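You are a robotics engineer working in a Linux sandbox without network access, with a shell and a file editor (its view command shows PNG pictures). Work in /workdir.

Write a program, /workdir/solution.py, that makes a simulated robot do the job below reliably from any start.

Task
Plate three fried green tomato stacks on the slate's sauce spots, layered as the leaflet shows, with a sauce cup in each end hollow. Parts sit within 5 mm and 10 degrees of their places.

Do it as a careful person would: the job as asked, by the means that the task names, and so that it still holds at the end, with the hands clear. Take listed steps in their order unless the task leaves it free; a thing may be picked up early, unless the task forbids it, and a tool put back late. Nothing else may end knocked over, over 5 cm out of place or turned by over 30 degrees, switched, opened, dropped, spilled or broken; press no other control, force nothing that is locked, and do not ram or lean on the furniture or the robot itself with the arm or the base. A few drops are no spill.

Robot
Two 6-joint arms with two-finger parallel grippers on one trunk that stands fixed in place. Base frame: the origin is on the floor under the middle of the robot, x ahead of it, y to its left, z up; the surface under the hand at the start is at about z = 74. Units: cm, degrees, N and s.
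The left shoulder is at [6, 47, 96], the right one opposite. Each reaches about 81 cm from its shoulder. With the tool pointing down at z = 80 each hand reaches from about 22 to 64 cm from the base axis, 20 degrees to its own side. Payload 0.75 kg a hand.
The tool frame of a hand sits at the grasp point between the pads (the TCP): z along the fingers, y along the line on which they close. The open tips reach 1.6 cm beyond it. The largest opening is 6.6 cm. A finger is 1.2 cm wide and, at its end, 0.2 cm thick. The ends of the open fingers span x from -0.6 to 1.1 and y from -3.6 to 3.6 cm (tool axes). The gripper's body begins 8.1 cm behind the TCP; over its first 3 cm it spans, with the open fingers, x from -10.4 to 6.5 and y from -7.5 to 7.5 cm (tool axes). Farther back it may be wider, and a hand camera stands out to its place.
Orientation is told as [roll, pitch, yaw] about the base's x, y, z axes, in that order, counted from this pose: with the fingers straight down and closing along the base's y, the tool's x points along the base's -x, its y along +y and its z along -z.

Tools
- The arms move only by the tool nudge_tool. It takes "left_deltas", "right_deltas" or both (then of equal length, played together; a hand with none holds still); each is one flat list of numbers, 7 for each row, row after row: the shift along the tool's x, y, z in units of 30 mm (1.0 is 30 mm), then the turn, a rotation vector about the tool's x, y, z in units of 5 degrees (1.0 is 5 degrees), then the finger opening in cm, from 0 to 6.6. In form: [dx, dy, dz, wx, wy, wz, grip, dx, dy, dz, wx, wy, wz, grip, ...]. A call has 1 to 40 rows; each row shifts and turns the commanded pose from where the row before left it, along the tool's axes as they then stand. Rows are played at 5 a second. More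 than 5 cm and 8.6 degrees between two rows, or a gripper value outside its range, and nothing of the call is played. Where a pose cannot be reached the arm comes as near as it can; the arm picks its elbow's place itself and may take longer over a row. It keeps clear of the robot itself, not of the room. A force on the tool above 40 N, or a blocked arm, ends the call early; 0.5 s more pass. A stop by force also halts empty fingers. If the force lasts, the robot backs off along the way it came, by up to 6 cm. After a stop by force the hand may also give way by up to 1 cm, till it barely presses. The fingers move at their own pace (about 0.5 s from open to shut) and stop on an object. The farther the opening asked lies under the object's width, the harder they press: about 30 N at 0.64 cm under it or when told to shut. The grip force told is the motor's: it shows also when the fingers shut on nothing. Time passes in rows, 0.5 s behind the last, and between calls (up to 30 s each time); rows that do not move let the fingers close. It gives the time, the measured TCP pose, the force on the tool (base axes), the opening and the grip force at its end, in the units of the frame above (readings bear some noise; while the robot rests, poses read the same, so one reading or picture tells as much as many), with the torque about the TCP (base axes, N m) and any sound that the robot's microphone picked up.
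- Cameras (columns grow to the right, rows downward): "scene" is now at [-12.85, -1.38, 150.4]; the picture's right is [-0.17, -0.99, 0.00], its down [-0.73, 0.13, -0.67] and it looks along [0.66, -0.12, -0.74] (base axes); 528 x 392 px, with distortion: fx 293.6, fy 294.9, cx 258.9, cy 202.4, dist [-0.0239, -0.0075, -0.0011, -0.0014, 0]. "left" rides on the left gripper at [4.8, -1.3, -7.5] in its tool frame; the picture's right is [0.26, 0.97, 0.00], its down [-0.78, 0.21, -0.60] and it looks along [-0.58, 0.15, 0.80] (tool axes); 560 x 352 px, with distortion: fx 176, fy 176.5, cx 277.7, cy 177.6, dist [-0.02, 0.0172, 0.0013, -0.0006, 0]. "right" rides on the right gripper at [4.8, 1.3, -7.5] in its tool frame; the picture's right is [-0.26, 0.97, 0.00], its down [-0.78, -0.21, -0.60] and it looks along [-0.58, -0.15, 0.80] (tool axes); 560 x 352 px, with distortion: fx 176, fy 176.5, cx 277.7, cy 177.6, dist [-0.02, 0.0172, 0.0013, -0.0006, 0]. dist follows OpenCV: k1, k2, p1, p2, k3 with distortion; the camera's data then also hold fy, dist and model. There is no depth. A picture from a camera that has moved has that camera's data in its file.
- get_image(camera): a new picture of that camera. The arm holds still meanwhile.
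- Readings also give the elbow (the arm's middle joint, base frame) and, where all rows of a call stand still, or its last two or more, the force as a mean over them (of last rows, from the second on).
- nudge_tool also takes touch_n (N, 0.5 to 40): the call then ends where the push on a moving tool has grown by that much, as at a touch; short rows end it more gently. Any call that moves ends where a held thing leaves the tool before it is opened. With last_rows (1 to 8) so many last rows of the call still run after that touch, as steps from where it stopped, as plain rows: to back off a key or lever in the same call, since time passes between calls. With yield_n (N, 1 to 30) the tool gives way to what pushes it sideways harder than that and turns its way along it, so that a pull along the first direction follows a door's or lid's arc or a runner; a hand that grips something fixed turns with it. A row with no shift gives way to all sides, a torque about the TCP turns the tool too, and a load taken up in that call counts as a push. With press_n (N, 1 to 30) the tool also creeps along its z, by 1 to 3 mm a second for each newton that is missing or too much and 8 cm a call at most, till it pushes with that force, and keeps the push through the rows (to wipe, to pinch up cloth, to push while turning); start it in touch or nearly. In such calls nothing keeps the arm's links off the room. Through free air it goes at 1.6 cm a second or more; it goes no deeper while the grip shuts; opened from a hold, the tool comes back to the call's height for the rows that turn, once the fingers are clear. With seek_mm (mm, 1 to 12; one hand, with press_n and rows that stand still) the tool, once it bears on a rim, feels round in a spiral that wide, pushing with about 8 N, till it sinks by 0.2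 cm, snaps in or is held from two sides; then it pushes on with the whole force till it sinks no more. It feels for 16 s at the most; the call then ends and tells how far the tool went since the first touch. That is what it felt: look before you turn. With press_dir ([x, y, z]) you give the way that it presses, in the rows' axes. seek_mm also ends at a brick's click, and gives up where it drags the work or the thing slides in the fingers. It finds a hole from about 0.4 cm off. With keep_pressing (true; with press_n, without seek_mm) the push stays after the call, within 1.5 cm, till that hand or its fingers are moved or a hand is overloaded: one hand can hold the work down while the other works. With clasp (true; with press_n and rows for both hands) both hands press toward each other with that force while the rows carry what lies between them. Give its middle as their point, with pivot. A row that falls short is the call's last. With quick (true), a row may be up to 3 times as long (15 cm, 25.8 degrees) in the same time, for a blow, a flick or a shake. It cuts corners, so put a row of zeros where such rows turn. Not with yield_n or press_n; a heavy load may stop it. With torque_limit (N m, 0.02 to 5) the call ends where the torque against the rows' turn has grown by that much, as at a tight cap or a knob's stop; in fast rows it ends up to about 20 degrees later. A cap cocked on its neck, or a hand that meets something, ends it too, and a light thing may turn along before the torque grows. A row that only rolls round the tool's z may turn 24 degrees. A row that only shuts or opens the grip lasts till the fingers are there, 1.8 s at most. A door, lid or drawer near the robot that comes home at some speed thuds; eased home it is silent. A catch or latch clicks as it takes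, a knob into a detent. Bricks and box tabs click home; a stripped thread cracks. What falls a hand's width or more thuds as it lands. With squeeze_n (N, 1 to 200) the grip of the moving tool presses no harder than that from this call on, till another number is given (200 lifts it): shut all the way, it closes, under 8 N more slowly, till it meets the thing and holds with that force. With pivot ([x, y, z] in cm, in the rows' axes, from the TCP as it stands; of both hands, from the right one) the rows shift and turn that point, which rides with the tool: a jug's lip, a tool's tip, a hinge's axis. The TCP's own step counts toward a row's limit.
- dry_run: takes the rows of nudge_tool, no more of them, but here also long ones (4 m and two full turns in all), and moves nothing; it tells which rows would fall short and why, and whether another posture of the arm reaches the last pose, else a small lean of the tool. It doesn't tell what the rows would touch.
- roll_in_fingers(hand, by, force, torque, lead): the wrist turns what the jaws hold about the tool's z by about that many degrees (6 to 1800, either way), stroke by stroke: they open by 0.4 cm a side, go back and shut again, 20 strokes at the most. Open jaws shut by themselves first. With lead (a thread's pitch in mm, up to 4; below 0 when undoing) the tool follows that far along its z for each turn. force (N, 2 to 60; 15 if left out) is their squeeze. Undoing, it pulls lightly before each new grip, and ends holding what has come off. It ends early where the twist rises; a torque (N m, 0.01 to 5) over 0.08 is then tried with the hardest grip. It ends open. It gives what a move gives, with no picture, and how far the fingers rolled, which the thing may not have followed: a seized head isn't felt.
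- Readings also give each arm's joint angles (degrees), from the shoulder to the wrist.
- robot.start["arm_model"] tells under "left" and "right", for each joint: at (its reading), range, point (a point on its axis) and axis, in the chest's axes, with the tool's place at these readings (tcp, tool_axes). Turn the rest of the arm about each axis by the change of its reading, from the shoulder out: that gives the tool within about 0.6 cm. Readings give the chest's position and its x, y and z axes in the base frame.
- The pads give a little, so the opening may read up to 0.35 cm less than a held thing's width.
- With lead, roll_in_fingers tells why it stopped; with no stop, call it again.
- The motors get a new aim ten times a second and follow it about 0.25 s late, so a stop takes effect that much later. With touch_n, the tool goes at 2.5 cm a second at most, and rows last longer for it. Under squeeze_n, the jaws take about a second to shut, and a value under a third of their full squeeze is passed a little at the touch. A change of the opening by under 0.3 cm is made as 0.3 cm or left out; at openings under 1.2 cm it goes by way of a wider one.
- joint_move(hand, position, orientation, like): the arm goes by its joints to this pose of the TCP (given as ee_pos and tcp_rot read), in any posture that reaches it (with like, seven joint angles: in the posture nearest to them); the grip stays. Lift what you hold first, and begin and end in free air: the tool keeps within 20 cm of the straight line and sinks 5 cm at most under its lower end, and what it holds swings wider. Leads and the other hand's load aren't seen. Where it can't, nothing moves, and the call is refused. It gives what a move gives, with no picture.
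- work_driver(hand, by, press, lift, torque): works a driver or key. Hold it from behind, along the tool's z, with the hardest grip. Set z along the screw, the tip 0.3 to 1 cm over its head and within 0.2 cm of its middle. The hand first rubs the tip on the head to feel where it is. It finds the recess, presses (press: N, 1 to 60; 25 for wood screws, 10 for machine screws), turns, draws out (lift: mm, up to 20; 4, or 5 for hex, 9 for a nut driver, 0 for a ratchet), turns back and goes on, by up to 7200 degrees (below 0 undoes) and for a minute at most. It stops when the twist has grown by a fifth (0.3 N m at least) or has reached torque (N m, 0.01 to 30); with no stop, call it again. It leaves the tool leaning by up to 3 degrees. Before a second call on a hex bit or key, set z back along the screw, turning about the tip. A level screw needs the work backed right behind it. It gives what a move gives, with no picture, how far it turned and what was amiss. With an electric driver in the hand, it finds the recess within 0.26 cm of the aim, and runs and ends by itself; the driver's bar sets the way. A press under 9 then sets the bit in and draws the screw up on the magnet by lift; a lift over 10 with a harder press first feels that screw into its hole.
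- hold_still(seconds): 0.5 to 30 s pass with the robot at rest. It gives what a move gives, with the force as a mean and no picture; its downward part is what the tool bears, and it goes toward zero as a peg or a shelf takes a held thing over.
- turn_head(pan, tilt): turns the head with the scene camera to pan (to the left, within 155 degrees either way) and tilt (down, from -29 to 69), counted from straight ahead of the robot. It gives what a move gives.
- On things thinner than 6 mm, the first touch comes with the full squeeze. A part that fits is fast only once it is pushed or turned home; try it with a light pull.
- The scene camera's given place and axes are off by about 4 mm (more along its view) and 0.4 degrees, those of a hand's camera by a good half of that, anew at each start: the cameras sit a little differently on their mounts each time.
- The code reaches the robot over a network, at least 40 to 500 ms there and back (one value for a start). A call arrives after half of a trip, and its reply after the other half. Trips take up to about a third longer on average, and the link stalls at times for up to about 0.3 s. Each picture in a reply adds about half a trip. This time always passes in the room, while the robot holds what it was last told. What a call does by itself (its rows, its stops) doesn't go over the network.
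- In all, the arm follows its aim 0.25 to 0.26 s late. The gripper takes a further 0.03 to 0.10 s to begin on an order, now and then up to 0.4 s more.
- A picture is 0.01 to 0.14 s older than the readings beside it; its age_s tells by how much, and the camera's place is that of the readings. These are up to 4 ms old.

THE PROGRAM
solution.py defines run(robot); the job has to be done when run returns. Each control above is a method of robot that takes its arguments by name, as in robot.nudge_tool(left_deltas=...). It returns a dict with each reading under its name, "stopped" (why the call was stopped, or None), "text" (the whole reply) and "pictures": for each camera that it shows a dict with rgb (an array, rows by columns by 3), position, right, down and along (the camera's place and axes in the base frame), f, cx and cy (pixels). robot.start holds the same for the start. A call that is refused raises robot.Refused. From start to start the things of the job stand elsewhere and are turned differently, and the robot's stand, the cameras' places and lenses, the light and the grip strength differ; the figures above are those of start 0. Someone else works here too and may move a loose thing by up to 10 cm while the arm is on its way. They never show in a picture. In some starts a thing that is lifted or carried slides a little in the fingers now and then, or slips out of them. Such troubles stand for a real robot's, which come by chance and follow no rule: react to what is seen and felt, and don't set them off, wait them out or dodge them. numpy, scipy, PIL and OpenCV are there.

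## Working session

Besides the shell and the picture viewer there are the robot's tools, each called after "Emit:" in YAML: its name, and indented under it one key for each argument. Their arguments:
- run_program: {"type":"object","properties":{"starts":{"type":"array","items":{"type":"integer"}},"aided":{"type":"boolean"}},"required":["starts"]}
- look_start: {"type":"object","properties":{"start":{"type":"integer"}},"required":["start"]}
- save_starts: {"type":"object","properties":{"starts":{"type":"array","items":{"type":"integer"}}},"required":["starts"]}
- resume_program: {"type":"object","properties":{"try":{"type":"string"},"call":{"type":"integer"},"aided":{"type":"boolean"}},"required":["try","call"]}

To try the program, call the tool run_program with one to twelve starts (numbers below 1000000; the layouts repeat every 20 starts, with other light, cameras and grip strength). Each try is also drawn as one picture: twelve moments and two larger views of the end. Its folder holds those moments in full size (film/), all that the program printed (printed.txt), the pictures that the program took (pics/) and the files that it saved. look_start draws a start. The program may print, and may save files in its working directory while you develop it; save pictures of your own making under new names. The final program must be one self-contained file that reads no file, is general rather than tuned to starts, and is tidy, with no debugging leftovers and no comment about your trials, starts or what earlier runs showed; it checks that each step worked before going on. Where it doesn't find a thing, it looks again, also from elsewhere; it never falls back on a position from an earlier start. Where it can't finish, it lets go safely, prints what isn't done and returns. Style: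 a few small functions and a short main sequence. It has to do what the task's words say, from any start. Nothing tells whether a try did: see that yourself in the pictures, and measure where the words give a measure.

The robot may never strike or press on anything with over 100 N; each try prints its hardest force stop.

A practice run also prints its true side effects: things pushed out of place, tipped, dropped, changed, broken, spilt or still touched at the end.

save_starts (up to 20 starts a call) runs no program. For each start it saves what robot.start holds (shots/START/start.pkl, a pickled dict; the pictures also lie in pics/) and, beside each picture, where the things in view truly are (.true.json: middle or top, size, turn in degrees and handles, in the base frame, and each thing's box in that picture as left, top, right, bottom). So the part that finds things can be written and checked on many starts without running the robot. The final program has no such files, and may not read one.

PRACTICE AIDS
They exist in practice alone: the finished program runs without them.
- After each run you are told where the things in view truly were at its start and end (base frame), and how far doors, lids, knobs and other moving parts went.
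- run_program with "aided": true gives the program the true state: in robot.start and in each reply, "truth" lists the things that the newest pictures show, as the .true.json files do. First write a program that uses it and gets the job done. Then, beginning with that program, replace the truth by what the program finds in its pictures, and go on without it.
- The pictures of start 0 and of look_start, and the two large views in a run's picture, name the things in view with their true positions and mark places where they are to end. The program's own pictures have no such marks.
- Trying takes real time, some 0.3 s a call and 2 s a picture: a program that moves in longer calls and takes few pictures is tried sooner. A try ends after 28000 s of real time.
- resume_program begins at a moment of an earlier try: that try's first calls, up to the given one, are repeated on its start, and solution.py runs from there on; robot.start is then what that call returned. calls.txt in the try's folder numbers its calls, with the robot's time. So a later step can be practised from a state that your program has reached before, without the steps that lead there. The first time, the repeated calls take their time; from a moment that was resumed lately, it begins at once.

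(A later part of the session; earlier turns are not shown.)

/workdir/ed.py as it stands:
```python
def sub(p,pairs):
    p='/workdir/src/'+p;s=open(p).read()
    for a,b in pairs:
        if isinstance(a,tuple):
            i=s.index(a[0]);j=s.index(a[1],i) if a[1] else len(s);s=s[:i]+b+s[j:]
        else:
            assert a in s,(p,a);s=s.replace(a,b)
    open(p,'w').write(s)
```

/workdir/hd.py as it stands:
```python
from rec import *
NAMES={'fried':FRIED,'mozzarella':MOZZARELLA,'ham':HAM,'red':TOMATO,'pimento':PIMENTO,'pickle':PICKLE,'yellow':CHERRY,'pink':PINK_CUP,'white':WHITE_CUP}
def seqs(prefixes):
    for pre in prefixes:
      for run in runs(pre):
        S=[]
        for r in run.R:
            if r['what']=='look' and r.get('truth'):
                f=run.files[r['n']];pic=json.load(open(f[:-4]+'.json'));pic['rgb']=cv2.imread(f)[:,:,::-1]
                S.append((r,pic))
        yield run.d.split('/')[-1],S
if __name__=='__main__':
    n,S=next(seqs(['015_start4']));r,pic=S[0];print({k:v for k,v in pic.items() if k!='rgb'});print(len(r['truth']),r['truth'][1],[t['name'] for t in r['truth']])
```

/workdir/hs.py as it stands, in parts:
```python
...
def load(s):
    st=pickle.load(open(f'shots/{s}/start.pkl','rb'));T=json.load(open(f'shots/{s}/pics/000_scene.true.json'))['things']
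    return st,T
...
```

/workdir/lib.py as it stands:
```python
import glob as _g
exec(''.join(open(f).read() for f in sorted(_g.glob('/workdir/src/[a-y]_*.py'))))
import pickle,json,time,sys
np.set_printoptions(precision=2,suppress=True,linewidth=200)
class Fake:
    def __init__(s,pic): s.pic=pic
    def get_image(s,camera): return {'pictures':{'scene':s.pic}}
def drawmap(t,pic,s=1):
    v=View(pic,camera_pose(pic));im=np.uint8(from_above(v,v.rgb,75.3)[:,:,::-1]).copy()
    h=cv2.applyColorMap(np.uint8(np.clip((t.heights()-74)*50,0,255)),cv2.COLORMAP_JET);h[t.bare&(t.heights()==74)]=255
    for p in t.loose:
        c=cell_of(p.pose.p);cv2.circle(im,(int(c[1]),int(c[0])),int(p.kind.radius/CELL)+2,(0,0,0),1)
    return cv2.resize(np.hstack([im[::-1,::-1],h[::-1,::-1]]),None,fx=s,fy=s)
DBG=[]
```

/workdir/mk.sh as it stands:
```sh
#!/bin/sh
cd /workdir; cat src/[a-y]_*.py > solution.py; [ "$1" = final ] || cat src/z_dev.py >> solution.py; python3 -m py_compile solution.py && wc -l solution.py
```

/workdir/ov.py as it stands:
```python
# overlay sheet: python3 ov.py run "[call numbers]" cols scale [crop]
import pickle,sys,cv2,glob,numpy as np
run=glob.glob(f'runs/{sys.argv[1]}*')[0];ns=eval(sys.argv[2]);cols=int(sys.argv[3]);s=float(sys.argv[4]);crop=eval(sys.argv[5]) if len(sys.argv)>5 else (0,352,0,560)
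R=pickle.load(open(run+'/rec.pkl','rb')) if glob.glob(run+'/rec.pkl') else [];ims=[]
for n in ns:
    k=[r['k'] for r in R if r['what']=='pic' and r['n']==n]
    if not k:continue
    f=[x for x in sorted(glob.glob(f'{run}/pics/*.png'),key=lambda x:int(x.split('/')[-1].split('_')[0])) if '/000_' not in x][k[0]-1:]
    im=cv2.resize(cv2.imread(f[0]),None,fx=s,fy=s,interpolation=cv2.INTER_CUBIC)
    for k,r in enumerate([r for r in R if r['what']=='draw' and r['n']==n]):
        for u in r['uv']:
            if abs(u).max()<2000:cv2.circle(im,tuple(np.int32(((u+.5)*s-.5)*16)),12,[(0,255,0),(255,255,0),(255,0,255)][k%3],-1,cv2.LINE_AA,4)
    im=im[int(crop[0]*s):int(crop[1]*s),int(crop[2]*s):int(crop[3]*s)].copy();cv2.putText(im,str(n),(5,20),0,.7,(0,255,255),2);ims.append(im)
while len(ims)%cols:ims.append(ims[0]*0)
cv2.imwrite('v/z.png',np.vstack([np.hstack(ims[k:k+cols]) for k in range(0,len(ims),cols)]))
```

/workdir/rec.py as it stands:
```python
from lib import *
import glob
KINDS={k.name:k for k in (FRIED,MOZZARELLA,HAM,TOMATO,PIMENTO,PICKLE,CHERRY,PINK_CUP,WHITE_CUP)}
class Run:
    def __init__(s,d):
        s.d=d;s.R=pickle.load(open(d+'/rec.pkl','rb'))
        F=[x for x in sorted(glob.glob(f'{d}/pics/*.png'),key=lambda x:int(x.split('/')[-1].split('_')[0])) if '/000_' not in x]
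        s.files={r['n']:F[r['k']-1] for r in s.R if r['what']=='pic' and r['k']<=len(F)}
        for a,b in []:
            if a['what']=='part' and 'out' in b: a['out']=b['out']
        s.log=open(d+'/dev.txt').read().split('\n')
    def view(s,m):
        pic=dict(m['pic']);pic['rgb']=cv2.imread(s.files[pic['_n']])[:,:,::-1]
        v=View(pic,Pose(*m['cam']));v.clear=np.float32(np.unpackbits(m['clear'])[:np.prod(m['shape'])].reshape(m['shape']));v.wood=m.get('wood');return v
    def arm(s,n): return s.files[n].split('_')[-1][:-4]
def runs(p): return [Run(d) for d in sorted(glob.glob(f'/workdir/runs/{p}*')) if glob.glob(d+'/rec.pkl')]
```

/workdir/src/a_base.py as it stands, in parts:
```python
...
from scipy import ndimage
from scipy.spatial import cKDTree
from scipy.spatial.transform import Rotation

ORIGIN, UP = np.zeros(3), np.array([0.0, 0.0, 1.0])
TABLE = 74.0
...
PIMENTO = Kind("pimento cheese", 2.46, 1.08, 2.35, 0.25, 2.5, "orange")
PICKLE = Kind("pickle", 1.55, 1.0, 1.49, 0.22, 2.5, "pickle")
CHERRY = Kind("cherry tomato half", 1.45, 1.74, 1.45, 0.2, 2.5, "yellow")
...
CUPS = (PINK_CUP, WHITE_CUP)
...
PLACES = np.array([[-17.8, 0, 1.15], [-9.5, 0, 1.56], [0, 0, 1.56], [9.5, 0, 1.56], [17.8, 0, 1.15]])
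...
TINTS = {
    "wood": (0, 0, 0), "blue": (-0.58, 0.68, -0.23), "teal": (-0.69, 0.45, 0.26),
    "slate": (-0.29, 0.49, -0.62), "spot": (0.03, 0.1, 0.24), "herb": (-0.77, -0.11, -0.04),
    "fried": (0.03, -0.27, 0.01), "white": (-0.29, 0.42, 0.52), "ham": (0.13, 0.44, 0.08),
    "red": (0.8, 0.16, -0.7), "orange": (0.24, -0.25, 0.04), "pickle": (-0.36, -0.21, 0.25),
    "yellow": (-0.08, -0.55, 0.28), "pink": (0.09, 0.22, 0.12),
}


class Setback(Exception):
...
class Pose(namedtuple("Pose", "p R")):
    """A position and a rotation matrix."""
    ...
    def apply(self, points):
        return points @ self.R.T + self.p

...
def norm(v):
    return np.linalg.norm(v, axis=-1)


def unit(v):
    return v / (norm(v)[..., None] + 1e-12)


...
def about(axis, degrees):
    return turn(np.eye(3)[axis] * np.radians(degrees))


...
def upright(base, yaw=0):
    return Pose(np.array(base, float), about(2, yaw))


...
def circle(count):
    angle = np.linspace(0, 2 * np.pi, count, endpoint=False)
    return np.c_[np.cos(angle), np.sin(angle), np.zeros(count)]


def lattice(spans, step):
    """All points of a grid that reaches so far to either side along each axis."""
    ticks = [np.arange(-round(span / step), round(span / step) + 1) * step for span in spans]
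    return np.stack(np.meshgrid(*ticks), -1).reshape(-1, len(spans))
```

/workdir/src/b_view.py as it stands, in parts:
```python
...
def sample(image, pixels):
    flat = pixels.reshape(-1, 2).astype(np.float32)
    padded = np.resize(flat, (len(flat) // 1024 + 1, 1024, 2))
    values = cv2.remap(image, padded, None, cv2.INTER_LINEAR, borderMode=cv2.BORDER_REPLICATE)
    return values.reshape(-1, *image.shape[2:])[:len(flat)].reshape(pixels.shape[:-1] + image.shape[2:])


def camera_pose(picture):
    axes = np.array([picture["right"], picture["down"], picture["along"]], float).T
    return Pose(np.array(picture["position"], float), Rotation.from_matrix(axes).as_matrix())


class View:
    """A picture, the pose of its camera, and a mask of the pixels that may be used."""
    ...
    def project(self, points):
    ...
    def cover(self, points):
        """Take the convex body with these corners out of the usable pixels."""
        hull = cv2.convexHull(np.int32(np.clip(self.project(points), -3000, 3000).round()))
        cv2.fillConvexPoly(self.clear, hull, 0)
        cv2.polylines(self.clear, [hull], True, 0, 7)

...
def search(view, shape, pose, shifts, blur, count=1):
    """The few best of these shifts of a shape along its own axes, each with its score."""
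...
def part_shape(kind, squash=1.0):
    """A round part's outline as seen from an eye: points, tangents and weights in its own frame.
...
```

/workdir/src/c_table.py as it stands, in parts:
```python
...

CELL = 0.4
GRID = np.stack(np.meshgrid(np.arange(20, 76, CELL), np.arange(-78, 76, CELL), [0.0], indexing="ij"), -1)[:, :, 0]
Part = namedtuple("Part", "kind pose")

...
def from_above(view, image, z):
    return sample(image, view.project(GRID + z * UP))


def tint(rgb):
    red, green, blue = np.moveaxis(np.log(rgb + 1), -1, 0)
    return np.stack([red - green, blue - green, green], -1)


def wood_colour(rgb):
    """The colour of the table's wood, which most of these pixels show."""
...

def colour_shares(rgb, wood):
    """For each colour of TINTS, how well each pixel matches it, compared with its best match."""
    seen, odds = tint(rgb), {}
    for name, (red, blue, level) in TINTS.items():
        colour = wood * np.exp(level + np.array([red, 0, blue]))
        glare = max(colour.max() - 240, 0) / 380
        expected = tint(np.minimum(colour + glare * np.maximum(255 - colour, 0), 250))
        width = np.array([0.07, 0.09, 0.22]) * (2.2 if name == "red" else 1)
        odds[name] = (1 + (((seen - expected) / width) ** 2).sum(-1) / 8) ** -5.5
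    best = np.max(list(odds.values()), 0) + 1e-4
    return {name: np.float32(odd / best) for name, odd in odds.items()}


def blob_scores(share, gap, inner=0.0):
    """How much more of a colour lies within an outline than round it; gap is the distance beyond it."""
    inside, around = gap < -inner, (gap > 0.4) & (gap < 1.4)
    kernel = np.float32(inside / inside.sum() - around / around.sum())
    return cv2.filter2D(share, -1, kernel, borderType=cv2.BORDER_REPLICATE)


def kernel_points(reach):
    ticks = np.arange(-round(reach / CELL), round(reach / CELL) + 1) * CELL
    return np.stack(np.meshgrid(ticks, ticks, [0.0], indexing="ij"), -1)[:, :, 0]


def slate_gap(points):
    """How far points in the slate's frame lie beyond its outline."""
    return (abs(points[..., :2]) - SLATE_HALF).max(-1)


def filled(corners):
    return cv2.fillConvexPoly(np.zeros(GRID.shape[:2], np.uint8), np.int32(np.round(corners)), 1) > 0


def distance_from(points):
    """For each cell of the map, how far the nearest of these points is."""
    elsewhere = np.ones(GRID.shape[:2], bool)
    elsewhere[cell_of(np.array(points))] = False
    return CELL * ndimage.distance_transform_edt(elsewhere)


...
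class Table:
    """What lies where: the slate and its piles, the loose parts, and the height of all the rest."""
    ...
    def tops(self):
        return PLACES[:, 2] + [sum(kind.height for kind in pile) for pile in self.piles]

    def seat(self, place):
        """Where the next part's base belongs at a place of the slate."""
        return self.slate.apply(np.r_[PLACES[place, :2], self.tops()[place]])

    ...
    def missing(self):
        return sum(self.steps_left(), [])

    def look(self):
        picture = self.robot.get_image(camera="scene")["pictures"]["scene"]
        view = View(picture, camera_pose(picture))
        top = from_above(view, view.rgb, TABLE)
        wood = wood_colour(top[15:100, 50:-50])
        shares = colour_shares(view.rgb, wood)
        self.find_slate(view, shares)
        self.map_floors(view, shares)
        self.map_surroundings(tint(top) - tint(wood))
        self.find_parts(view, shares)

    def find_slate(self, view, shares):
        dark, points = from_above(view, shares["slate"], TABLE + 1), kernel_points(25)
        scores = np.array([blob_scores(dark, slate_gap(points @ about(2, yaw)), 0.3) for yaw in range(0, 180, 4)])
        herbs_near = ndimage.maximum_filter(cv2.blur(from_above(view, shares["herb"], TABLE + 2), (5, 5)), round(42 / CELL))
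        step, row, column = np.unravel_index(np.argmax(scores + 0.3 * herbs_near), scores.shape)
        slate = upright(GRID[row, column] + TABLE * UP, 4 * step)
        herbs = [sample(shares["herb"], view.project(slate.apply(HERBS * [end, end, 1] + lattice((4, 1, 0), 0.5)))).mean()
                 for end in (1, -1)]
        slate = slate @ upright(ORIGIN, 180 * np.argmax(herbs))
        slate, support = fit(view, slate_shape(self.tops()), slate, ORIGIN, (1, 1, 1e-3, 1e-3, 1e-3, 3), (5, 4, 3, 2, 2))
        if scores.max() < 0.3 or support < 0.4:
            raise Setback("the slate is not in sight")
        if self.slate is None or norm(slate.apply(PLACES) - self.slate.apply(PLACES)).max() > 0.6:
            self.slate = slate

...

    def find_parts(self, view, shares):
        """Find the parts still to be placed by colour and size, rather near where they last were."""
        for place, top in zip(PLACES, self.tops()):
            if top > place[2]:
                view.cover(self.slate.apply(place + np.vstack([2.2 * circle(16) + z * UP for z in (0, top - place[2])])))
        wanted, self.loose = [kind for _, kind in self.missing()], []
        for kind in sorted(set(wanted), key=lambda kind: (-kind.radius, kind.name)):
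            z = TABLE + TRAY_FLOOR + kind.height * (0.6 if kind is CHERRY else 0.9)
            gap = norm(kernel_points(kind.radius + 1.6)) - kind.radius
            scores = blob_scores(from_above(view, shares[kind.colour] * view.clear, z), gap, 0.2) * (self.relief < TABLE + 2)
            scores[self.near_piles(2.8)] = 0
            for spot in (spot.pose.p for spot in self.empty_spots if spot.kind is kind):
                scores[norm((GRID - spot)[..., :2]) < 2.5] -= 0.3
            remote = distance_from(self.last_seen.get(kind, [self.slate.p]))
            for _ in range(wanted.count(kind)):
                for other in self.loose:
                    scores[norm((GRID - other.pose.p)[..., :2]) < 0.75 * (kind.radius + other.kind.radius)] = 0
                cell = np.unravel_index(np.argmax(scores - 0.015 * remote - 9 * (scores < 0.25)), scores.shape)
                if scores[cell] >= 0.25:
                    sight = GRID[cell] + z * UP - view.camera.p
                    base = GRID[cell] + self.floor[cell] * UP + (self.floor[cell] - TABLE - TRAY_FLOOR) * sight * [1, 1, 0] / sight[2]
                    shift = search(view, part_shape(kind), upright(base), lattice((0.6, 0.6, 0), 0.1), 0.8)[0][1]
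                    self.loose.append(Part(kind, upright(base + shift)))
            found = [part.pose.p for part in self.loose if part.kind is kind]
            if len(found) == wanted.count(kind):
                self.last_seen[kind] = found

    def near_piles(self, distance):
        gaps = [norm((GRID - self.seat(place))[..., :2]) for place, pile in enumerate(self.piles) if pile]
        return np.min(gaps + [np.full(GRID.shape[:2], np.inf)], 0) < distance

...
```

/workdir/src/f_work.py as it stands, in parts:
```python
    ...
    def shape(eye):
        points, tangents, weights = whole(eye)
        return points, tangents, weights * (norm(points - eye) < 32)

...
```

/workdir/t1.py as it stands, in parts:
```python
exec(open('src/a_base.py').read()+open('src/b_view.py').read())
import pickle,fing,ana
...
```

```bash
cd /workdir && cat > h1.py <<'E'
from hd import *
from collections import defaultdict
data=[]
for n,S in seqs(['014','015']):
    for r,pic in S[::3]: data.append((n+':'+str(r['n']),pic,r['truth'],Pose(*r['slate']),[[KINDS[k] for k in p] for p in r['piles']]))
for s in range(40):
    pic=pickle.load(open(f'shots/{s}/start.pkl','rb'))['pictures']['scene'];t=Table(Fake(pic));t.look()
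    data.append((f'shot{s}',pic,json.load(open(f'shots/{s}/pics/000_scene.true.json'))['things'],t.slate,[[] for _ in PLACES]))
out=[]
for n,pic,T,slate,piles in data:
    sl=[x for x in T if 'slate' in x['name']][0];off=slate.p[:2]-sl['centre'][:2];parts=[]
    for t in T:
        k=NAMES.get(t['name'].split()[0])
        if k and t['foot_top_z'][0]<74.6: parts.append((k.name,np.r_[t['centre'][:2]+off,t['foot_top_z'][0]]))
    out.append((n,pic,parts,tuple(slate),[[k.name for k in p] for p in piles]))
pickle.dump(out,open('heads.pkl','wb'));print(len(out))
D=defaultdict(list)
for n,pic,parts,slate,piles in out:
    v=View(pic,camera_pose(pic));wood=wood_colour(from_above(v,v.rgb,TABLE)[15:100,50:-50])
    for kn,p in parts:
        k=KINDS[kn];pts=p+UP*k.height*(.7 if k is CHERRY else 1)+np.vstack([circle(8)*k.radius*f for f in (.2,.5)])
        c=np.median(sample(v.rgb,v.project(pts)),0);D[kn].append(np.r_[tint(c)-tint(wood),c.max()])
for k,d in D.items():
    d=np.array(d);print(k[:8],len(d),TINTS[KINDS[k].colour],'p1',np.percentile(d,1,0),'med',np.median(d,0),'p99',np.percentile(d,99,0))
E
python3 h1.py
```

```text
133
fried to 467 (0.03, -0.27, 0.01) p1 [  0.01  -0.32  -0.14 146.91] med [  0.04  -0.29  -0.   204.54] p99 [  0.07  -0.25   0.1  252.47]
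mozzarel 140 (-0.29, 0.42, 0.52) p1 [ -0.33   0.33  -0.71 102.44] med [ -0.28   0.43   0.49 246.06] p99 [ -0.19   0.52   0.6  255.  ]
red toma 176 (0.8, 0.16, -0.7) p1 [  0.36  -0.02  -0.88 192.54] med [  0.78   0.19  -0.64 225.37] p99 [  1.01   0.35  -0.28 252.51]
pickle 233 (-0.36, -0.21, 0.25) p1 [ -0.37  -0.31   0.09 165.7 ] med [ -0.34  -0.21   0.34 204.8 ] p99 [ -0.3   -0.04   0.41 254.6 ]
ham 69 (0.13, 0.44, 0.08) p1 [ -0.05   0.39  -0.06 199.45] med [  0.13   0.43   0.05 236.02] p99 [  0.19   0.46   0.11 254.65]
pimento  88 (0.24, -0.25, 0.04) p1 [ -0.03  -0.43  -0.25 186.82] med [  0.2   -0.19   0.   245.34] p99 [  0.33   0.09   0.08 254.74]
cherry t 118 (-0.08, -0.55, 0.28) p1 [ -0.21  -0.66   0.09 201.46] med [ -0.08  -0.5    0.26 226.13] p99 [ -0.04  -0.21   0.36 255.  ]
pink sau 14 (0.09, 0.22, 0.12) p1 [ -0.03   0.19   0.03 211.07] med [  0.07   0.22   0.12 232.7 ] p99 [  0.12   0.27   0.2  254.69]
white sa 4 (-0.29, 0.42, 0.52) p1 [ -0.28   0.35   0.43 211.4 ] med [ -0.28   0.36   0.47 219.52] p99 [ -0.27   0.4    0.59 235.98]
```

```bash
cd /workdir && cat > h2.py <<'E'
from hd import *
from collections import defaultdict
def outline_scores(view, kind, z, blur=0.7, knee=2):
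    lab = cv2.GaussianBlur(from_above(view, view.lab, z), (0, 0), blur)
    slope, total = np.stack(np.gradient(lab, axis=(0, 1)), -1), 0
    for x, y, _ in circle(12 * 2):
        across, along = norm(slope @ np.float32([x, y])), norm(slope @ np.float32([-y, x]))
        shift = np.float32([[1, 0, -y * kind.radius / CELL], [0, 1, -x * kind.radius / CELL]])
        total += cv2.warpAffine((across - along) / (across + knee), shift, across.shape[::-1]).clip(-0.3)
    return total / 24
if __name__=='__main__':
  data=pickle.load(open('heads.pkl','rb'))
  for frac,blur,knee in ((.9,.7,2),(.6,.7,2),(.6,.5,1),(.6,.5,3),(.4,.5,2)):
    D=defaultdict(list);t0=time.time()
    for n,pic,parts,slate,piles in data[::2]:
        v=View(pic,camera_pose(pic))
        for kn in {k for k,_ in parts}:
            k=KINDS[kn];S=outline_scores(v,k,TABLE+.37+frac*k.height,blur,knee)
            for k2,p in parts:
                if k2==kn:D[kn].append(S[norm((GRID-p)[...,:2])<1.2].max())
    print(frac,blur,knee,round(time.time()-t0),{k[:5]:np.percentile(d,[0,3,50]).round(2).tolist() for k,d in sorted(D.items())})
  ims=[]
  for n,pic,parts,slate,piles in [d for d in data if d[0] in('015_start4:4','015_start4:140','015_start11:4','015_start13:4')]:
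    v=View(pic,camera_pose(pic));row=[np.uint8(from_above(v,v.rgb,75.1)[:,:,::-1])]+[cv2.applyColorMap(np.uint8(np.clip(outline_scores(v,k,75.1,.5,2)*300,0,255)),cv2.COLORMAP_JET) for k in(PIMENTO,PICKLE)]
    ims.append(np.hstack([r[::-1,::-1] for r in row]))
  cv2.imwrite('v/z.png',cv2.resize(np.vstack(ims),None,fx=1.3,fy=1.3))
E
python3 h2.py
```

```text
0.9 0.7 2 55 {'cherr': [0.51, 0.51, 0.6], 'fried': [0.36, 0.65, 0.74], 'ham': [0.68, 0.69, 0.74], 'mozza': [0.25, 0.55, 0.78], 'pickl': [0.54, 0.59, 0.7], 'pimen': [0.73, 0.74, 0.79], 'pink ': [0.7, 0.71, 0.8], 'red t': [0.73, 0.8, 0.83], 'white': [0.81, 0.81, 0.81]}
0.6 0.7 2 58 {'cherr': [0.51, 0.51, 0.62], 'fried': [0.34, 0.66, 0.74], 'ham': [0.67, 0.69, 0.75], 'mozza': [0.27, 0.56, 0.77], 'pickl': [0.55, 0.59, 0.7], 'pimen': [0.73, 0.74, 0.79], 'pink ': [0.72, 0.73, 0.79], 'red t': [0.73, 0.8, 0.83], 'white': [0.81, 0.81, 0.81]}
0.6 0.5 1 53 {'cherr': [0.57, 0.58, 0.69], 'fried': [0.39, 0.71, 0.8], 'ham': [0.75, 0.76, 0.81], 'mozza': [0.31, 0.61, 0.83], 'pickl': [0.62, 0.66, 0.76], 'pimen': [0.79, 0.79, 0.83], 'pink ': [0.76, 0.77, 0.81], 'red t': [0.8, 0.84, 0.86], 'white': [0.86, 0.86, 0.86]}
0.6 0.5 3 52 {'cherr': [0.47, 0.47, 0.58], 'fried': [0.32, 0.64, 0.72], 'ham': [0.62, 0.67, 0.72], 'mozza': [0.25, 0.55, 0.73], 'pickl': [0.5, 0.55, 0.67], 'pimen': [0.7, 0.71, 0.75], 'pink ': [0.69, 0.69, 0.73], 'red t': [0.69, 0.77, 0.8], 'white': [0.77, 0.77, 0.77]}
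0.4 0.5 2 54 {'cherr': [0.52, 0.53, 0.62], 'fried': [0.36, 0.67, 0.75], 'ham': [0.68, 0.7, 0.76], 'mozza': [0.28, 0.57, 0.78], 'pickl': [0.56, 0.6, 0.7], 'pimen': [0.73, 0.74, 0.79], 'pink ': [0.62, 0.62, 0.67], 'red t': [0.73, 0.8, 0.83], 'white': [0.77, 0.77, 0.77]}
```

View /workdir/v/z.png

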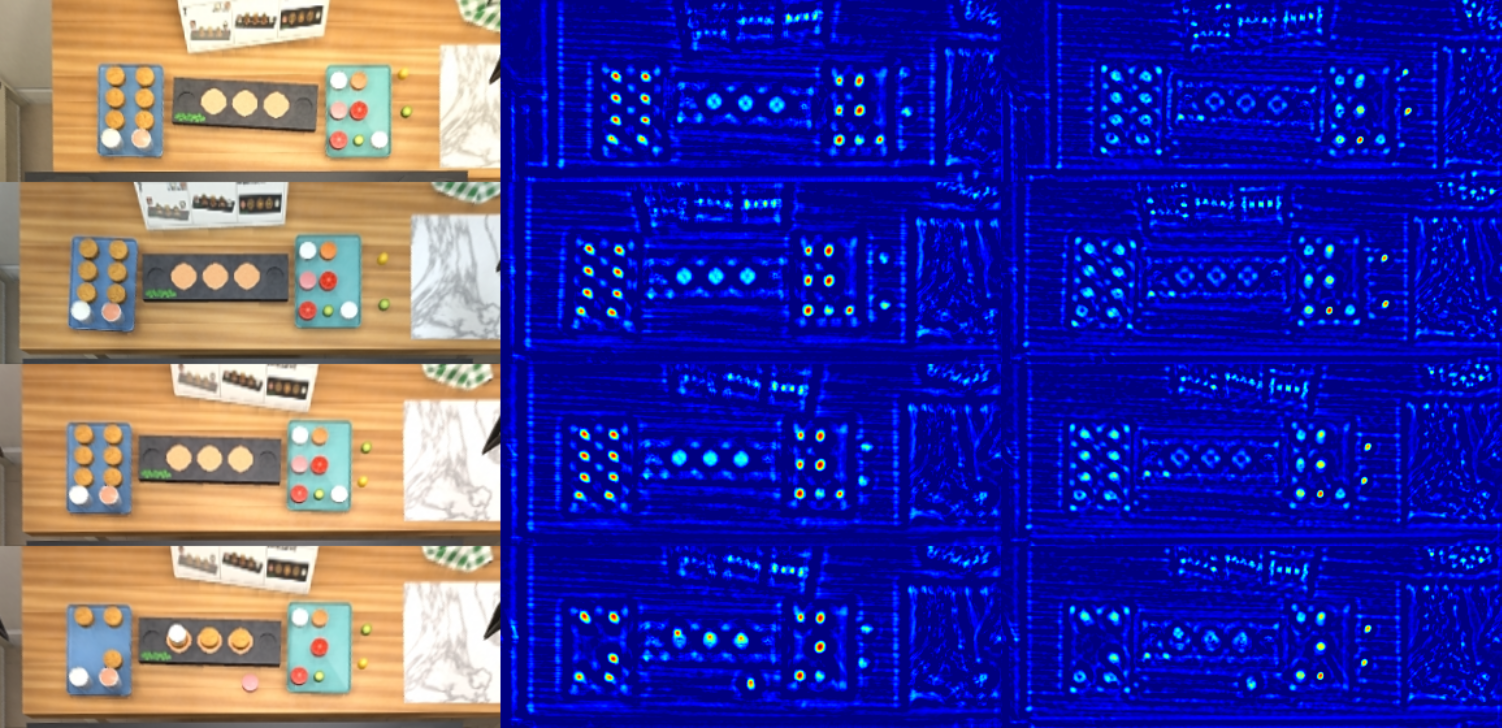

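```bash
cd /workdir && cat > /tmp/e.py <<'E'
import sys; sys.path.insert(0,'/workdir')
from ed import sub
sub('a_base.py',[
("from scipy.spatial import cKDTree\n","from scipy.optimize import linear_sum_assignment\nfrom scipy.spatial import cKDTree\n"),
('''"pink": (0.09, 0.22, 0.12),
}
''','''"pink": (0.09, 0.22, 0.12),
}
GLOSSY = ("red", "orange", "pickle", "yellow")
''')])
sub('c_table.py',[
(("def colour_shares","def slate_gap"),'''def colour_gaps(rgb, wood):
    """For each colour of TINTS, how far each pixel is from it, allowing for sheen and overexposure."""
    colours = {name: wood * np.exp(level + np.array([red, 0, blue])) for name, (red, blue, level) in TINTS.items()}
    seen, gaps = tint(rgb), {}
    for name, sheen in [*product(TINTS, [0]), *product(GLOSSY, [0.2])]:
        colour = colours[name] + sheen * (colours["white"] - colours[name])
        glare = max(colour.max() - 240, 0) / 380
        expected = tint(np.minimum(colour + glare * np.maximum(255 - colour, 0), 250))
        width = np.array([0.07, 0.09, 0.22]) * (2.2 if name == "red" else 1)
        gaps[name] = np.minimum(np.log1p((((seen - expected) / width) ** 2).sum(-1) / 8), gaps.get(name, np.inf))
    return gaps


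def colour_shares(rgb, wood):
    """For each colour of TINTS, how well each pixel matches it, compared with its best match (0 to 1)."""
    gaps = colour_gaps(rgb, wood)
    best = np.min(list(gaps.values()), 0).clip(max=1.7)
    return {name: np.float32(np.exp(5.5 * (best - gap))) for name, gap in gaps.items()}


def ring_scores(lab, radii):
    """For each radius, how clearly a round outline surrounds each cell of the map."""
    slope = np.stack(np.gradient(cv2.GaussianBlur(lab, (0, 0), 0.5), axis=(0, 1)), -1)
    scores = dict.fromkeys(radii, 0)
    for x, y, _ in circle(24)[:12]:
        across, along = (norm(slope[..., 0] * a + slope[..., 1] * b) for a, b in ((x, y), (-y, x)))
        edge = np.float32((across - along) / (across + 1)).clip(-0.3)
        for radius, side in product(radii, (1, -1)):
            shift = np.c_[np.eye(2), side * radius / CELL * np.array([y, x])]
            scores[radius] += cv2.warpAffine(edge, shift, edge.shape[::-1]) / 24
    return scores


'''),
(("def filled","def filled"),'''def slate_scores(dark, yaw):
    """For each cell, how much darker the map is within a slate that lies there than round it."""
    gap = slate_gap(CELL * (np.moveaxis(np.indices((125, 125, 1)), 0, -1)[:, :, 0] - [62, 62, 0]) @ about(2, yaw))
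    inside, around = gap < -0.3, (gap > 0.4) & (gap < 1.4)
    return cv2.filter2D(dark, -1, np.float32(inside / inside.sum() - around / around.sum()), borderType=cv2.BORDER_REPLICATE)


'''),
('''        dark, points = from_above(view, shares["slate"], TABLE + 1), kernel_points(25)
        scores = np.array([blob_scores(dark, slate_gap(points @ about(2, yaw)), 0.3) for yaw in range(0, 180, 4)])
''','''        dark = from_above(view, shares["slate"], TABLE + 1)
        scores = np.array([slate_scores(dark, yaw) for yaw in range(0, 180, 4)])
'''),
("self.find_parts(view, shares)","self.find_parts(view, wood)"),
(("    def find_parts","    def near_piles"),'''    def part_scores(self, view, wood, kinds):
        """For each kind, how well its outline and its colour fit at each cell of the map."""
        for place, top in zip(PLACES, self.tops()):
            if top > place[2]:
                view.cover(self.slate.apply(place + np.vstack([2.2 * circle(16) + z * UP for z in (0, top - place[2])])))
        free = (from_above(view, view.clear, PART_LEVEL) > 0.5) & (self.relief < TABLE + 2) & ~self.near_piles(2.8)
        rings = ring_scores(from_above(view, view.lab, PART_LEVEL), {kind.radius for kind in kinds})
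        gaps = colour_gaps(cv2.blur(from_above(view, view.rgb, PART_LEVEL), (3, 3)), wood)
        scores = {kind: free * (rings[kind.radius] - 0.2 * gaps[kind.colour]) for kind in kinds}
        for kind, pose in self.empty_spots:
            if kind in kinds:
                scores[kind][norm((GRID - pose.p)[..., :2]) < 2.5] -= 0.3
        return scores

    def find_parts(self, view, wood):
        """Match the parts still to be placed with the round things in view, rather near where they last were."""
        wanted, self.loose = [kind for _, kind in self.missing()], []
        scores = self.part_scores(view, wood, set(wanted))
        best = np.max(list(scores.values()), 0)
        peaks = (best > 0.25) & (best == ndimage.maximum_filter(best, 11))
        fits = np.array([ndimage.maximum_filter(scores[kind], 5)[peaks] for kind in wanted])
        remote = np.array([distance_from(self.last_seen.get(kind, [self.slate.p]))[peaks] for kind in wanted])
        for row, column in zip(*linear_sum_assignment((fits > 0.25) * (0.3 + fits - 0.01 * remote.clip(max=25)), True)):
            if fits[row, column] > 0.25:
                kind, floor, point = wanted[row], self.floor[peaks][column], GRID[peaks][column] + PART_LEVEL * UP
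                sight = point - view.camera.p
                base = point + (floor + 0.75 * kind.height - PART_LEVEL) * sight / sight[2] - 0.75 * kind.height * UP
                shift = search(view, part_shape(kind), upright(base), lattice((0.8, 0.8, 0), 0.1), 0.8)[0][1]
                self.loose.append(Part(kind, upright(base + shift)))
        for kind in set(wanted):
            found = [part.pose.p for part in self.loose if part.kind is kind]
            if len(found) == wanted.count(kind):
                self.last_seen[kind] = found

'''),
("CELL = 0.4\n","CELL = 0.4\nPART_LEVEL = TABLE + 1.1\n"),
])
E
python3 /tmp/e.py && ./mk.sh && cat > h3.py <<'E'
from hd import *
from collections import defaultdict
from multiprocessing import Pool
data=pickle.load(open('heads.pkl','rb'))
def one(d):
    n,pic,parts,slate,piles=d;t=Table(Fake(pic));t.piles=[[KINDS[k] for k in p] for p in piles];t0=time.time();t.look();dt=time.time()-t0
    v=View(pic,camera_pose(pic));wood=wood_colour(from_above(v,v.rgb,TABLE)[15:100,50:-50]);S=t.part_scores(v,wood,{k for _,k in t.missing()})
    bad=[];err=[];off=t.slate.p-slate[0];own=[];oth=[]
    for kn,p in parts:
        e=min([norm((q.pose.p-p-off)[:2]) for q in t.loose if q.kind.name==kn]+[99]);err.append(e)
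        if KINDS[kn] in S: own.append((kn,S[KINDS[kn]][norm((GRID-p)[...,:2])<2.5].max()))
        if e>1.1:bad.append((kn,p.round(0),round(e,1)))
    far=distance_from([q.pose.p for q in t.loose])>3.5
    for k in S: oth.append((k.name,S[k][far].max()))
    cups=[q.pose.p for q in t.loose if q.kind in CUPS]
    return n,len(t.loose),len(t.missing()),bad,err,own,oth,dt,norm(cups[0]-cups[1]) if len(cups)==2 else None
R=Pool(4).map(one,data);O=defaultdict(list);F=defaultdict(list)
for n,a,b,bad,err,own,oth,dt,c in R:
    if a!=b or bad or c and abs(c-9)>.8:print(n,a,b,bad,c)
    for k,s in own:O[k].append(s)
    for k,s in oth:F[k].append(s)
print('err',np.percentile(sum([r[4] for r in R],[]),[50,90,99]),'time',np.mean([r[7] for r in R]))
for k in O:print(k[:8],'own',np.percentile(O[k],[0,3,50]),'false',np.percentile(F[k],[50,97,100]))
E
nproc; OMP_NUM_THREADS=1 python3 h3.py
```

```text
1256 solution.py
2
014_start0:381 4 4 [('cherry tomato half', array([ 52., -59.,  74.]), np.float64(1.3))] 8.990733031472551
015_start12:395 2 2 [] 25.541550493567
015_start13:4 17 17 [('cherry tomato half', array([ 52., -41.,  74.]), np.float64(1.2))] 9.189749813622804
015_start13:94 14 14 [('cherry tomato half', array([ 52., -41.,  74.]), np.float64(1.2))] 9.189257576782088
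015_start13:154 13 13 [('cherry tomato half', array([ 52., -41.,  74.]), np.float64(1.2))] 9.189257576782088
015_start13:222 11 11 [('cherry tomato half', array([ 52., -41.,  74.]), np.float64(1.2))] 9.189257576782088
015_start13:288 9 9 [('cherry tomato half', array([ 52., -41.,  74.]), np.float64(1.2))] 9.189257576782088
015_start13:358 6 6 [('cherry tomato half', array([ 52., -41.,  74.]), np.float64(1.2))] 9.199043217108217
015_start13:425 4 4 [('cherry tomato half', array([ 52., -41.,  74.]), np.float64(1.2))] 9.199043217108217
015_start15:431 2 2 [] 30.241975453095254
015_start6:467 2 2 [] 32.24258158041118
shot13 17 17 [('cherry tomato half', array([ 53., -41.,  74.]), np.float64(1.3))] 9.279148149884783
shot30 17 17 [('pimento cheese', array([ 59., -29.,  74.]), np.float64(10.2))] 8.974880177774017
shot33 17 17 [('cherry tomato half', array([ 52., -41.,  74.]), np.float64(1.4))] 9.189551076640367
shot37 17 17 [('mozzarella', array([ 56., -27.,  74.]), np.float64(21.9))] 9.090033416073243
shot39 17 17 [('fried tomato', array([57., 30., 74.]), np.float64(1.3))] 8.981507998231935
err [0.32 0.6  1.09] time 1.2268544785062174
fried to own [0.36 0.7  0.79] false [0.29 0.48 0.49]
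mozzarel own [0.23 0.61 0.83] false [0.34 0.43 0.46]
red toma own [0.76 0.81 0.85] false [0.34 0.47 0.47]
pickle own [0.6  0.63 0.74] false [0.32 0.38 0.41]
ham own [0.7  0.72 0.8 ] false [0.23 0.34 0.35]
pimento  own [0.15 0.72 0.78] false [0.39 0.47 0.48]
cherry t own [0.55 0.58 0.67] false [0.21 0.32 0.33]
pink sau own [0.71 0.72 0.82] false [0.45 0.6  0.6 ]
white sa own [0.79 0.8  0.85] false [0.38 0.51 0.51]
```

```bash
cd /workdir && for d in runs/014* runs/015*; do awk -v d=${d#runs/} '/MOVE cherry/{c=1; m=$0; sub(/.*lean/,"lean",m)} /MOVE/&&!/cherry/{c=0} c&&/part cherry/{p=$0; sub(/.*part cherry/,"",p); sub(/d_mm.*true/,"",p)} c&&/trim/{t=$0; sub(/.*->/,"",t)} c&&/grip 0/{g=$0; sub(/.*grip 0/,"",g); getline; print d, substr(m,1,7), p, t, g, ($0~/left the/?"LOST":"")}' $d/dev.txt | tr -s ' '; done;  awk -F'[][ ]' '$2>=207 && $2<=223' runs/015_start6/dev.txt | grep -v slate | cut -c1-160 | tr -s ' '; awk -F'[][ ]' '$2>=336 && $2<=346' runs/015_start10/dev.txt | grep -v slate| cut -c1-160 | tr -s ' '; python3 - <<'E'
import subprocess,cv2,numpy as np
ims=[]
for r,ns in (('015_start6','[211,213,215]'),('015_start10','[340,342,344]'),('015_start15','[462,464,466]')):
    subprocess.run(['python3','ov.py',r,ns,'3','2.2','(50,220,190,390)']);ims.append(cv2.imread('v/z.png'))
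cv2.imwrite('v/z.png',np.vstack(ims))
E
```

```text
014_start0 lean 0 [ 41.09 -57.16 73.92] [39.7, -56.3] z74.0 tilt0 [ 0.6 -0.3 0.8] calls 1 -> 2.74 moved [-0.1 -0.4 0. ] LOST
014_start0 lean 8 [ 41.08 -57.29 73.97] [39.8, -56.5] z74.0 tilt0 [ 0.1 -0.2 0.9] calls 1 -> 2.69 moved [ 0.3 -0.1 0.1] 
014_start0 lean 8 [ 52.06 -59.22 73.85] [50.8, -58.4] z74.0 tilt0 [ 0.3 -0.4 0.1] calls 1 -> 2.72 moved [ 0.4 -0.2 0.3] 
014_start0 lean 25 [ 52.08 -59.24 73.84] [50.7, -58.4] z74.0 tilt0 [ 1.2 -0.9 1. ] calls 2 -> 2.66 moved [-0.1 0.4 0.2] 
014_start2 lean 8 [ 42.12 -34.59 73.87] [42.1, -34.4] z74.0 tilt0 [-0.3 -1.1 1. ] calls 1 -> 2.77 moved [ 0.4 -0. 0.3] 
014_start2 lean 25 [47.38 -4.24 73.97] [47.4, -3.9] z74.0 tilt0 [-0.3 -1.1 1. ] calls 1 -> 2.75 moved [ 0.2 -0.5 -1. ] 
015_start10 lean 30 [ 59.35 -43.8 73.98] [58.1, -44.3] z74.0 tilt0 -> 2.52 moved [0.7 0.3 0.7] 
015_start11 lean 14 [ 53.77 -48.45 73.83] [51.7, -48.5] z74.0 tilt0 -> 2.83 moved [0.1 0.4 0.2] 
015_start12 lean 8 [ 44.55 -61.63 73.66] [44.8, -61.2] z74.0 tilt0 -> 2.72 moved [ 0.7 -0.4 0.4] 
015_start13 lean 0 [ 52.78 -41.37 73.91] [52.1, -41.2] z74.0 tilt0 [-0. 0.1 -0.6] calls 1 -> 2.75 moved [-0.3 -0.7 0.4] 
015_start13 lean 0 [32.19 -0.04 73.74] [31.8, 0.1] z74.0 tilt0 [ 0.8 0.6 -0.2] calls 2 -> 2.75 moved [0.4 0.3 0.1] 
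015_start14 lean 25 [ 52.34 -58.7 73.73] [51.1, -58.9] z74.0 tilt0 [0.2 0.1 1.1] calls 1 -> 2.83 moved [ 0.5 -0.9 0.4] LOST
015_start14 lean 30 [ 52.15 -58.61 73.72] [50.9, -58.9] z74.0 tilt0 [-0. -0.5 0.3] calls 1 -> 2.75 moved [0.7 0.2 0.8] 
015_start15 lean 14 [ 43.46 -57.29 74.05] [43.7, -56.6] z74.0 tilt0 [-0.6 1.3 0. ] calls 1 -> 2.78 moved [ 1. -0.3 0.3] 
015_start3 lean 30 [ 54.89 -41.94 74.12] [54.0, -41.8] z74.0 tilt0 -> 2.76 moved [ 0.8 1.1 -0. ] 
015_start6 lean 25 [ 54.61 -49.51 73.87] [54.6, -49.7] z74.0 tilt0 [-0.8 -0.4 0.5] calls 2 -> 2.77 moved [0.5 0.2 0.3] 
015_start7 lean 0 [ 41.84 -26.2 74. ] [41.3, -27.2] z74.4 tilt0 -> 2.73 moved [0.2 0.3 0.1] 
015_start7 lean 0 [28.76 3.88 73.95] [28.7, 3.0] z74.0 tilt0 -> 2.74 moved [ 0.3 -0.1 0.3] 
[208 370] part red to [32.86 0.4 73.8 ] d_mm [ 0.9 -0.9 -1.6] tilt [ 0.3 -0.1] sup 0.95 true [33.0, 0.1] z74.0 tilt0
[209 372] trim [-2.2 2. 3.9] -> [ 0. 1. -0.7] calls 1
[211 377] grip 0 -> 4.39 moved [ 1.5 -2. 1.1]
[213 379] part red to [32.95 0.25 76.16] d_mm [-0.8 1.1 -1. ] tilt [ 0. -0.1] sup 0.95 true [33.1, -0.1] z76.3 tilt0
[213 379] load [-1.3 -0.1 -0.9] axis [0.5 0.1] w 4.51
[215 383] part red to [50.34 9.63 79.63] d_mm [-1.3 0.5 -4.5] tilt [ 1. -0.5] sup 0.95 true [50.5, 9.5] z79.7 tilt0
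[215 383] load SLID [-2.6 -0.3 -2.8] axis [1.2 0.2] w 4.51
[217 385] part red to [50.55 9.68 78.32] d_mm [-1.2 0.5 -4.6] tilt [-0.1 -0.3] sup 0.93 true [50.7, 9.6] z78.4 tilt1
[217 385] load SLID [-2.6 -0.4 -2.8] axis [1.1 0.1] w 4.51
[219 389] trim [-0.3 0.7 3.8] -> [0.2 0.3 0.9] calls 2
[220 389] part red to [50.62 9.62 78.07] d_mm [-1.1 0.5 -4.7] tilt [-0.5 -0.2] sup 0.93 true [50.8, 9.5] z78.1 tilt1
[220 389] load SLID [-2.6 -0.4 -2.8] axis [1.2 0.1] w 4.51
[221 391] grip 6.6 -> 6.6 moved [ 0.6 0.6 -0.2]
[223 393] part red to [50.66 9.65 77.99] d_mm [ 2. 0.2 -0.3] tilt [ 0.5 -0.1] sup 0.97 true [50.8, 9.6] z78.1 tilt0
[223 393] CHECK red to 1 l lean 10 w 4.51 held [0.2 0.4 2.3] end [ 1.8 1.1 -0.3] err 2.1 true 3.0
[336 582] part pickle [37.13 0.15 73.84] d_mm [0.3 0.4 0.1] tilt [ 0.1 -0.3] sup 1.0 true [35.9, -0.6] z74.0 tilt0
[337 584] trim [ 0. -1.6 3.9] -> [-0. 1. 0.2] calls 1
[339 587] trim [ 0.9 -1.5 4. ] -> [ 0. -0.1 0.3] calls 1
[340 590] grip 0 -> 2.73 moved [ 0.1 -0.6 1.4]
[342 592] part pickle [37.21 0.1 76.15] d_mm [-0.1 2. -1.5] tilt [-0.1 -0.1] sup 0.94 true [35.9, -0.6] z76.4 tilt0
[342 592] load [-2.2 0.1 -1.1] axis [0.8 0.1] w 2.62
[344 596] part pickle [50.35 15.71 82.28] d_mm [-1.7 1.3 -4.8] tilt [ 0.5 -0.5] sup 0.93 true [49.1, 15.0] z82.3 tilt0
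[344 596] load SLID [-3.1 -0.2 -2.5] axis [0.9 0.1] w 2.62
[346 598] part pickle [50.55 15.64 80.92] d_mm [-1.5 1.2 -5. ] tilt [0.1 0. ] sup 0.93 true [49.2, 14.9] z81.0 tilt0
[346 598] load SLID [-3. -0.2 -2.8] axis [0.6 0.1] w 2.62
```

View /workdir/v/z.png

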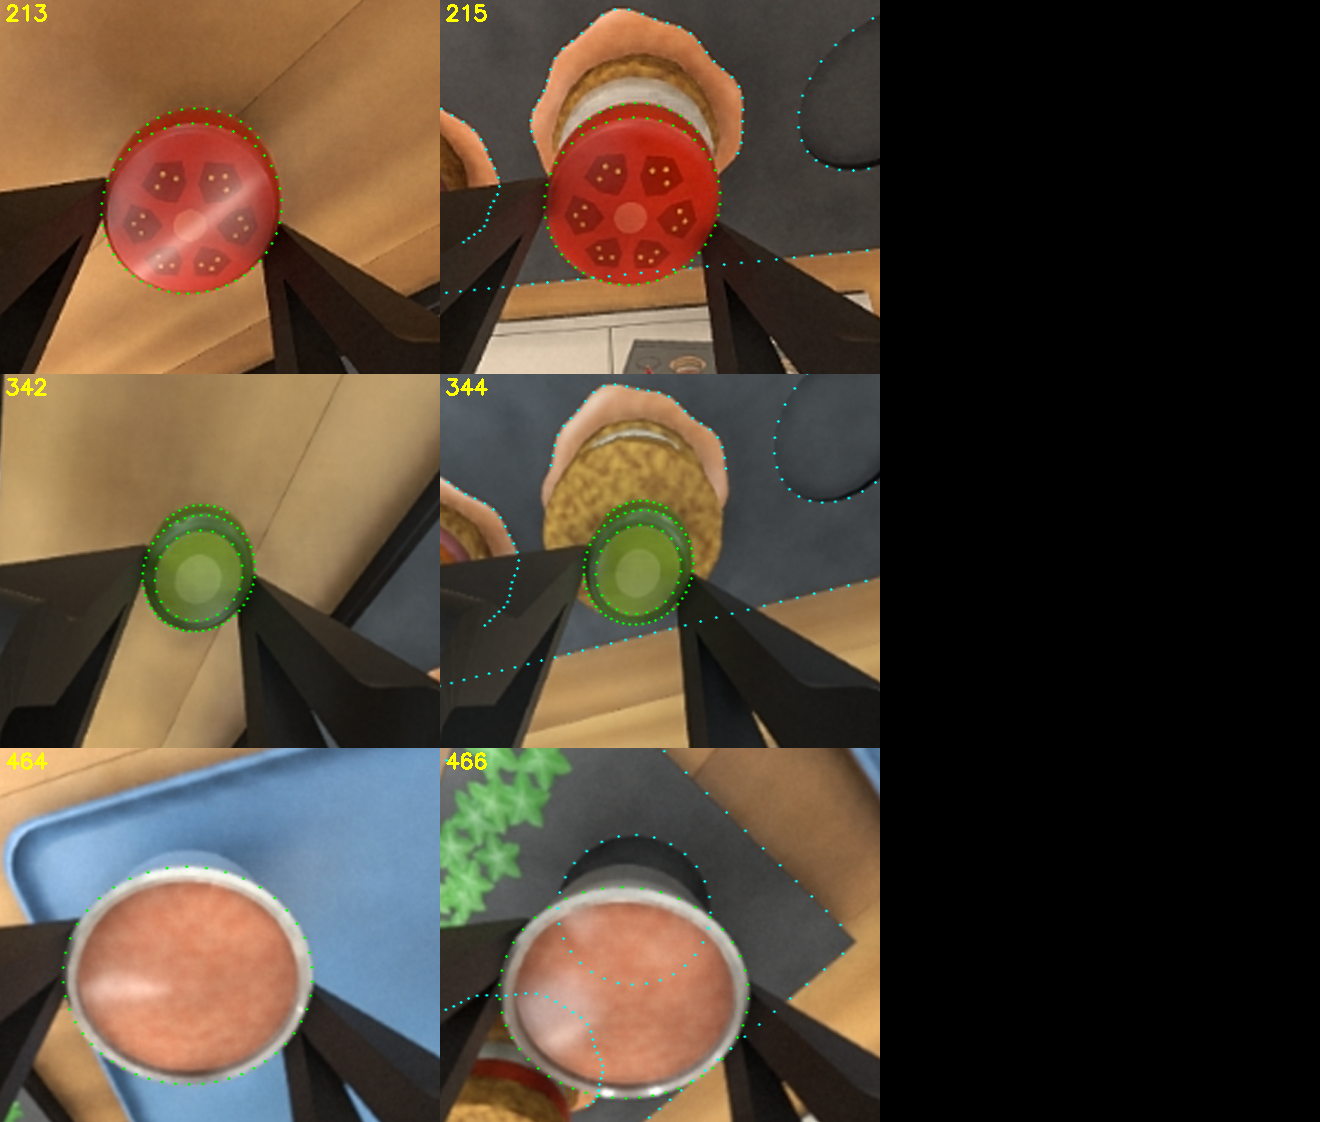

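```bash
cd /workdir && cat > b1.py <<'E'
from rec import *
from collections import defaultdict
D=defaultdict(list)
for run in sum([runs(p) for p in sys.argv[1:]],[]):
    sl=None;lastheld=None
    for r in run.R:
        if r['what']=='slate': sl=r
        if r['what']=='part' and r['a'] and 'out' in r: lastheld=r
        if r['what']=='part' and not r['a'] and r['spread'][2]==0.15 and 'out' in r and r.get('truth'):
            k=KINDS[r['kind']];seat=Pose(*r['pose']);out=Pose(*r['out']);S=Pose(*sl['slate']);cam=Pose(*r['view']['cam']);hand=Pose(*sl['out'])
            T=[t for t in r['truth'] if k.name.split()[0] in t['name']];ts=[t for t in r['truth'] if 'slate' in t['name']]
            if not T or not ts: continue
            t=min(T,key=lambda t:norm(np.r_[t['centre'][:2],t['foot_top_z'][0]]-out.p));yaw=np.degrees(np.arctan2(S.R[1,0],S.R[0,0]))
            true=S.apply((np.array(t['centre'])-ts[0]['centre'])@about(2,ts[0]['yaw']))
            y=unit(hand.R[:,1]*[1,1,0]);B=np.array([np.cross(y,UP),y])*10
            place=np.argmin(norm((S.apply(PLACES)-seat.p)[:,:2]));arm=run.arm(r['view']['pic']['_n'])
            e=np.r_[B@(true-seat.p),B@(out.p-seat.p),10*(S.R.T@(true-seat.p))[:2]]
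            D[k.name[:6]].append(e);D[arm].append(e);D[str(place)].append(e)
for k,d in sorted(D.items()): d=np.array(d);print(k.ljust(7),len(d),'true(hand)',d[:,:2].mean(0),d[:,:2].std(0),'seen',d[:,2:4].mean(0),'true-seen sd',(d[:,:2]-d[:,2:4]).std(0),'true(slate)',d[:,4:].mean(0))
E
python3 b1.py 015
```

```text
1       48 true(hand) [ 0.49 -0.  ] [1.09 0.78] seen [-0.04 -0.06] true-seen sd [0.56 0.59] true(slate) [0.42 0.7 ]
2       47 true(hand) [ 0.11 -0.08] [0.85 0.6 ] seen [-0.08 -0.13] true-seen sd [0.9  0.39] true(slate) [0.22 0.26]
3       47 true(hand) [-0.26  0.12] [0.95 0.64] seen [-0.37  0.03] true-seen sd [0.5 0.4] true(slate) [ 0.11 -0.25]
cherry  9 true(hand) [-0.56 -0.05] [0.98 0.42] seen [ 0.66 -0.15] true-seen sd [0.81 0.26] true(slate) [ 0.03 -0.32]
fried   57 true(hand) [0.33 0.09] [0.76 0.65] seen [-0.06 -0.12] true-seen sd [0.51 0.46] true(slate) [0.14 0.37]
ham     10 true(hand) [-0.29 -0.43] [0.53 0.59] seen [-0.57 -0.32] true-seen sd [0.34 0.28] true(slate) [0.4  0.11]
left    77 true(hand) [0.45 0.15] [0.97 0.64] seen [-0.01 -0.06] true-seen sd [0.62 0.43] true(slate) [0.17 0.46]
mozzar  20 true(hand) [-0.53  0.22] [1.29 0.69] seen [-0.76  0.15] true-seen sd [0.7 0.5] true(slate) [ 0.49 -0.3 ]
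pickle  18 true(hand) [ 0.25 -0.  ] [0.65 0.74] seen [-0.08  0.01] true-seen sd [0.59 0.48] true(slate) [0.11 0.23]
piment  9 true(hand) [ 0.44 -0.21] [0.78 0.4 ] seen [-0.24  0.06] true-seen sd [0.52 0.46] true(slate) [0.22 0.56]
red to  19 true(hand) [ 0.4  -0.07] [1.38 0.82] seen [-0.04 -0.  ] true-seen sd [0.58 0.44] true(slate) [0.52 0.59]
right   65 true(hand) [-0.28 -0.15] [0.92 0.7 ] seen [-0.35 -0.04] true-seen sd [0.73 0.45] true(slate) [ 0.35 -0.02]
```

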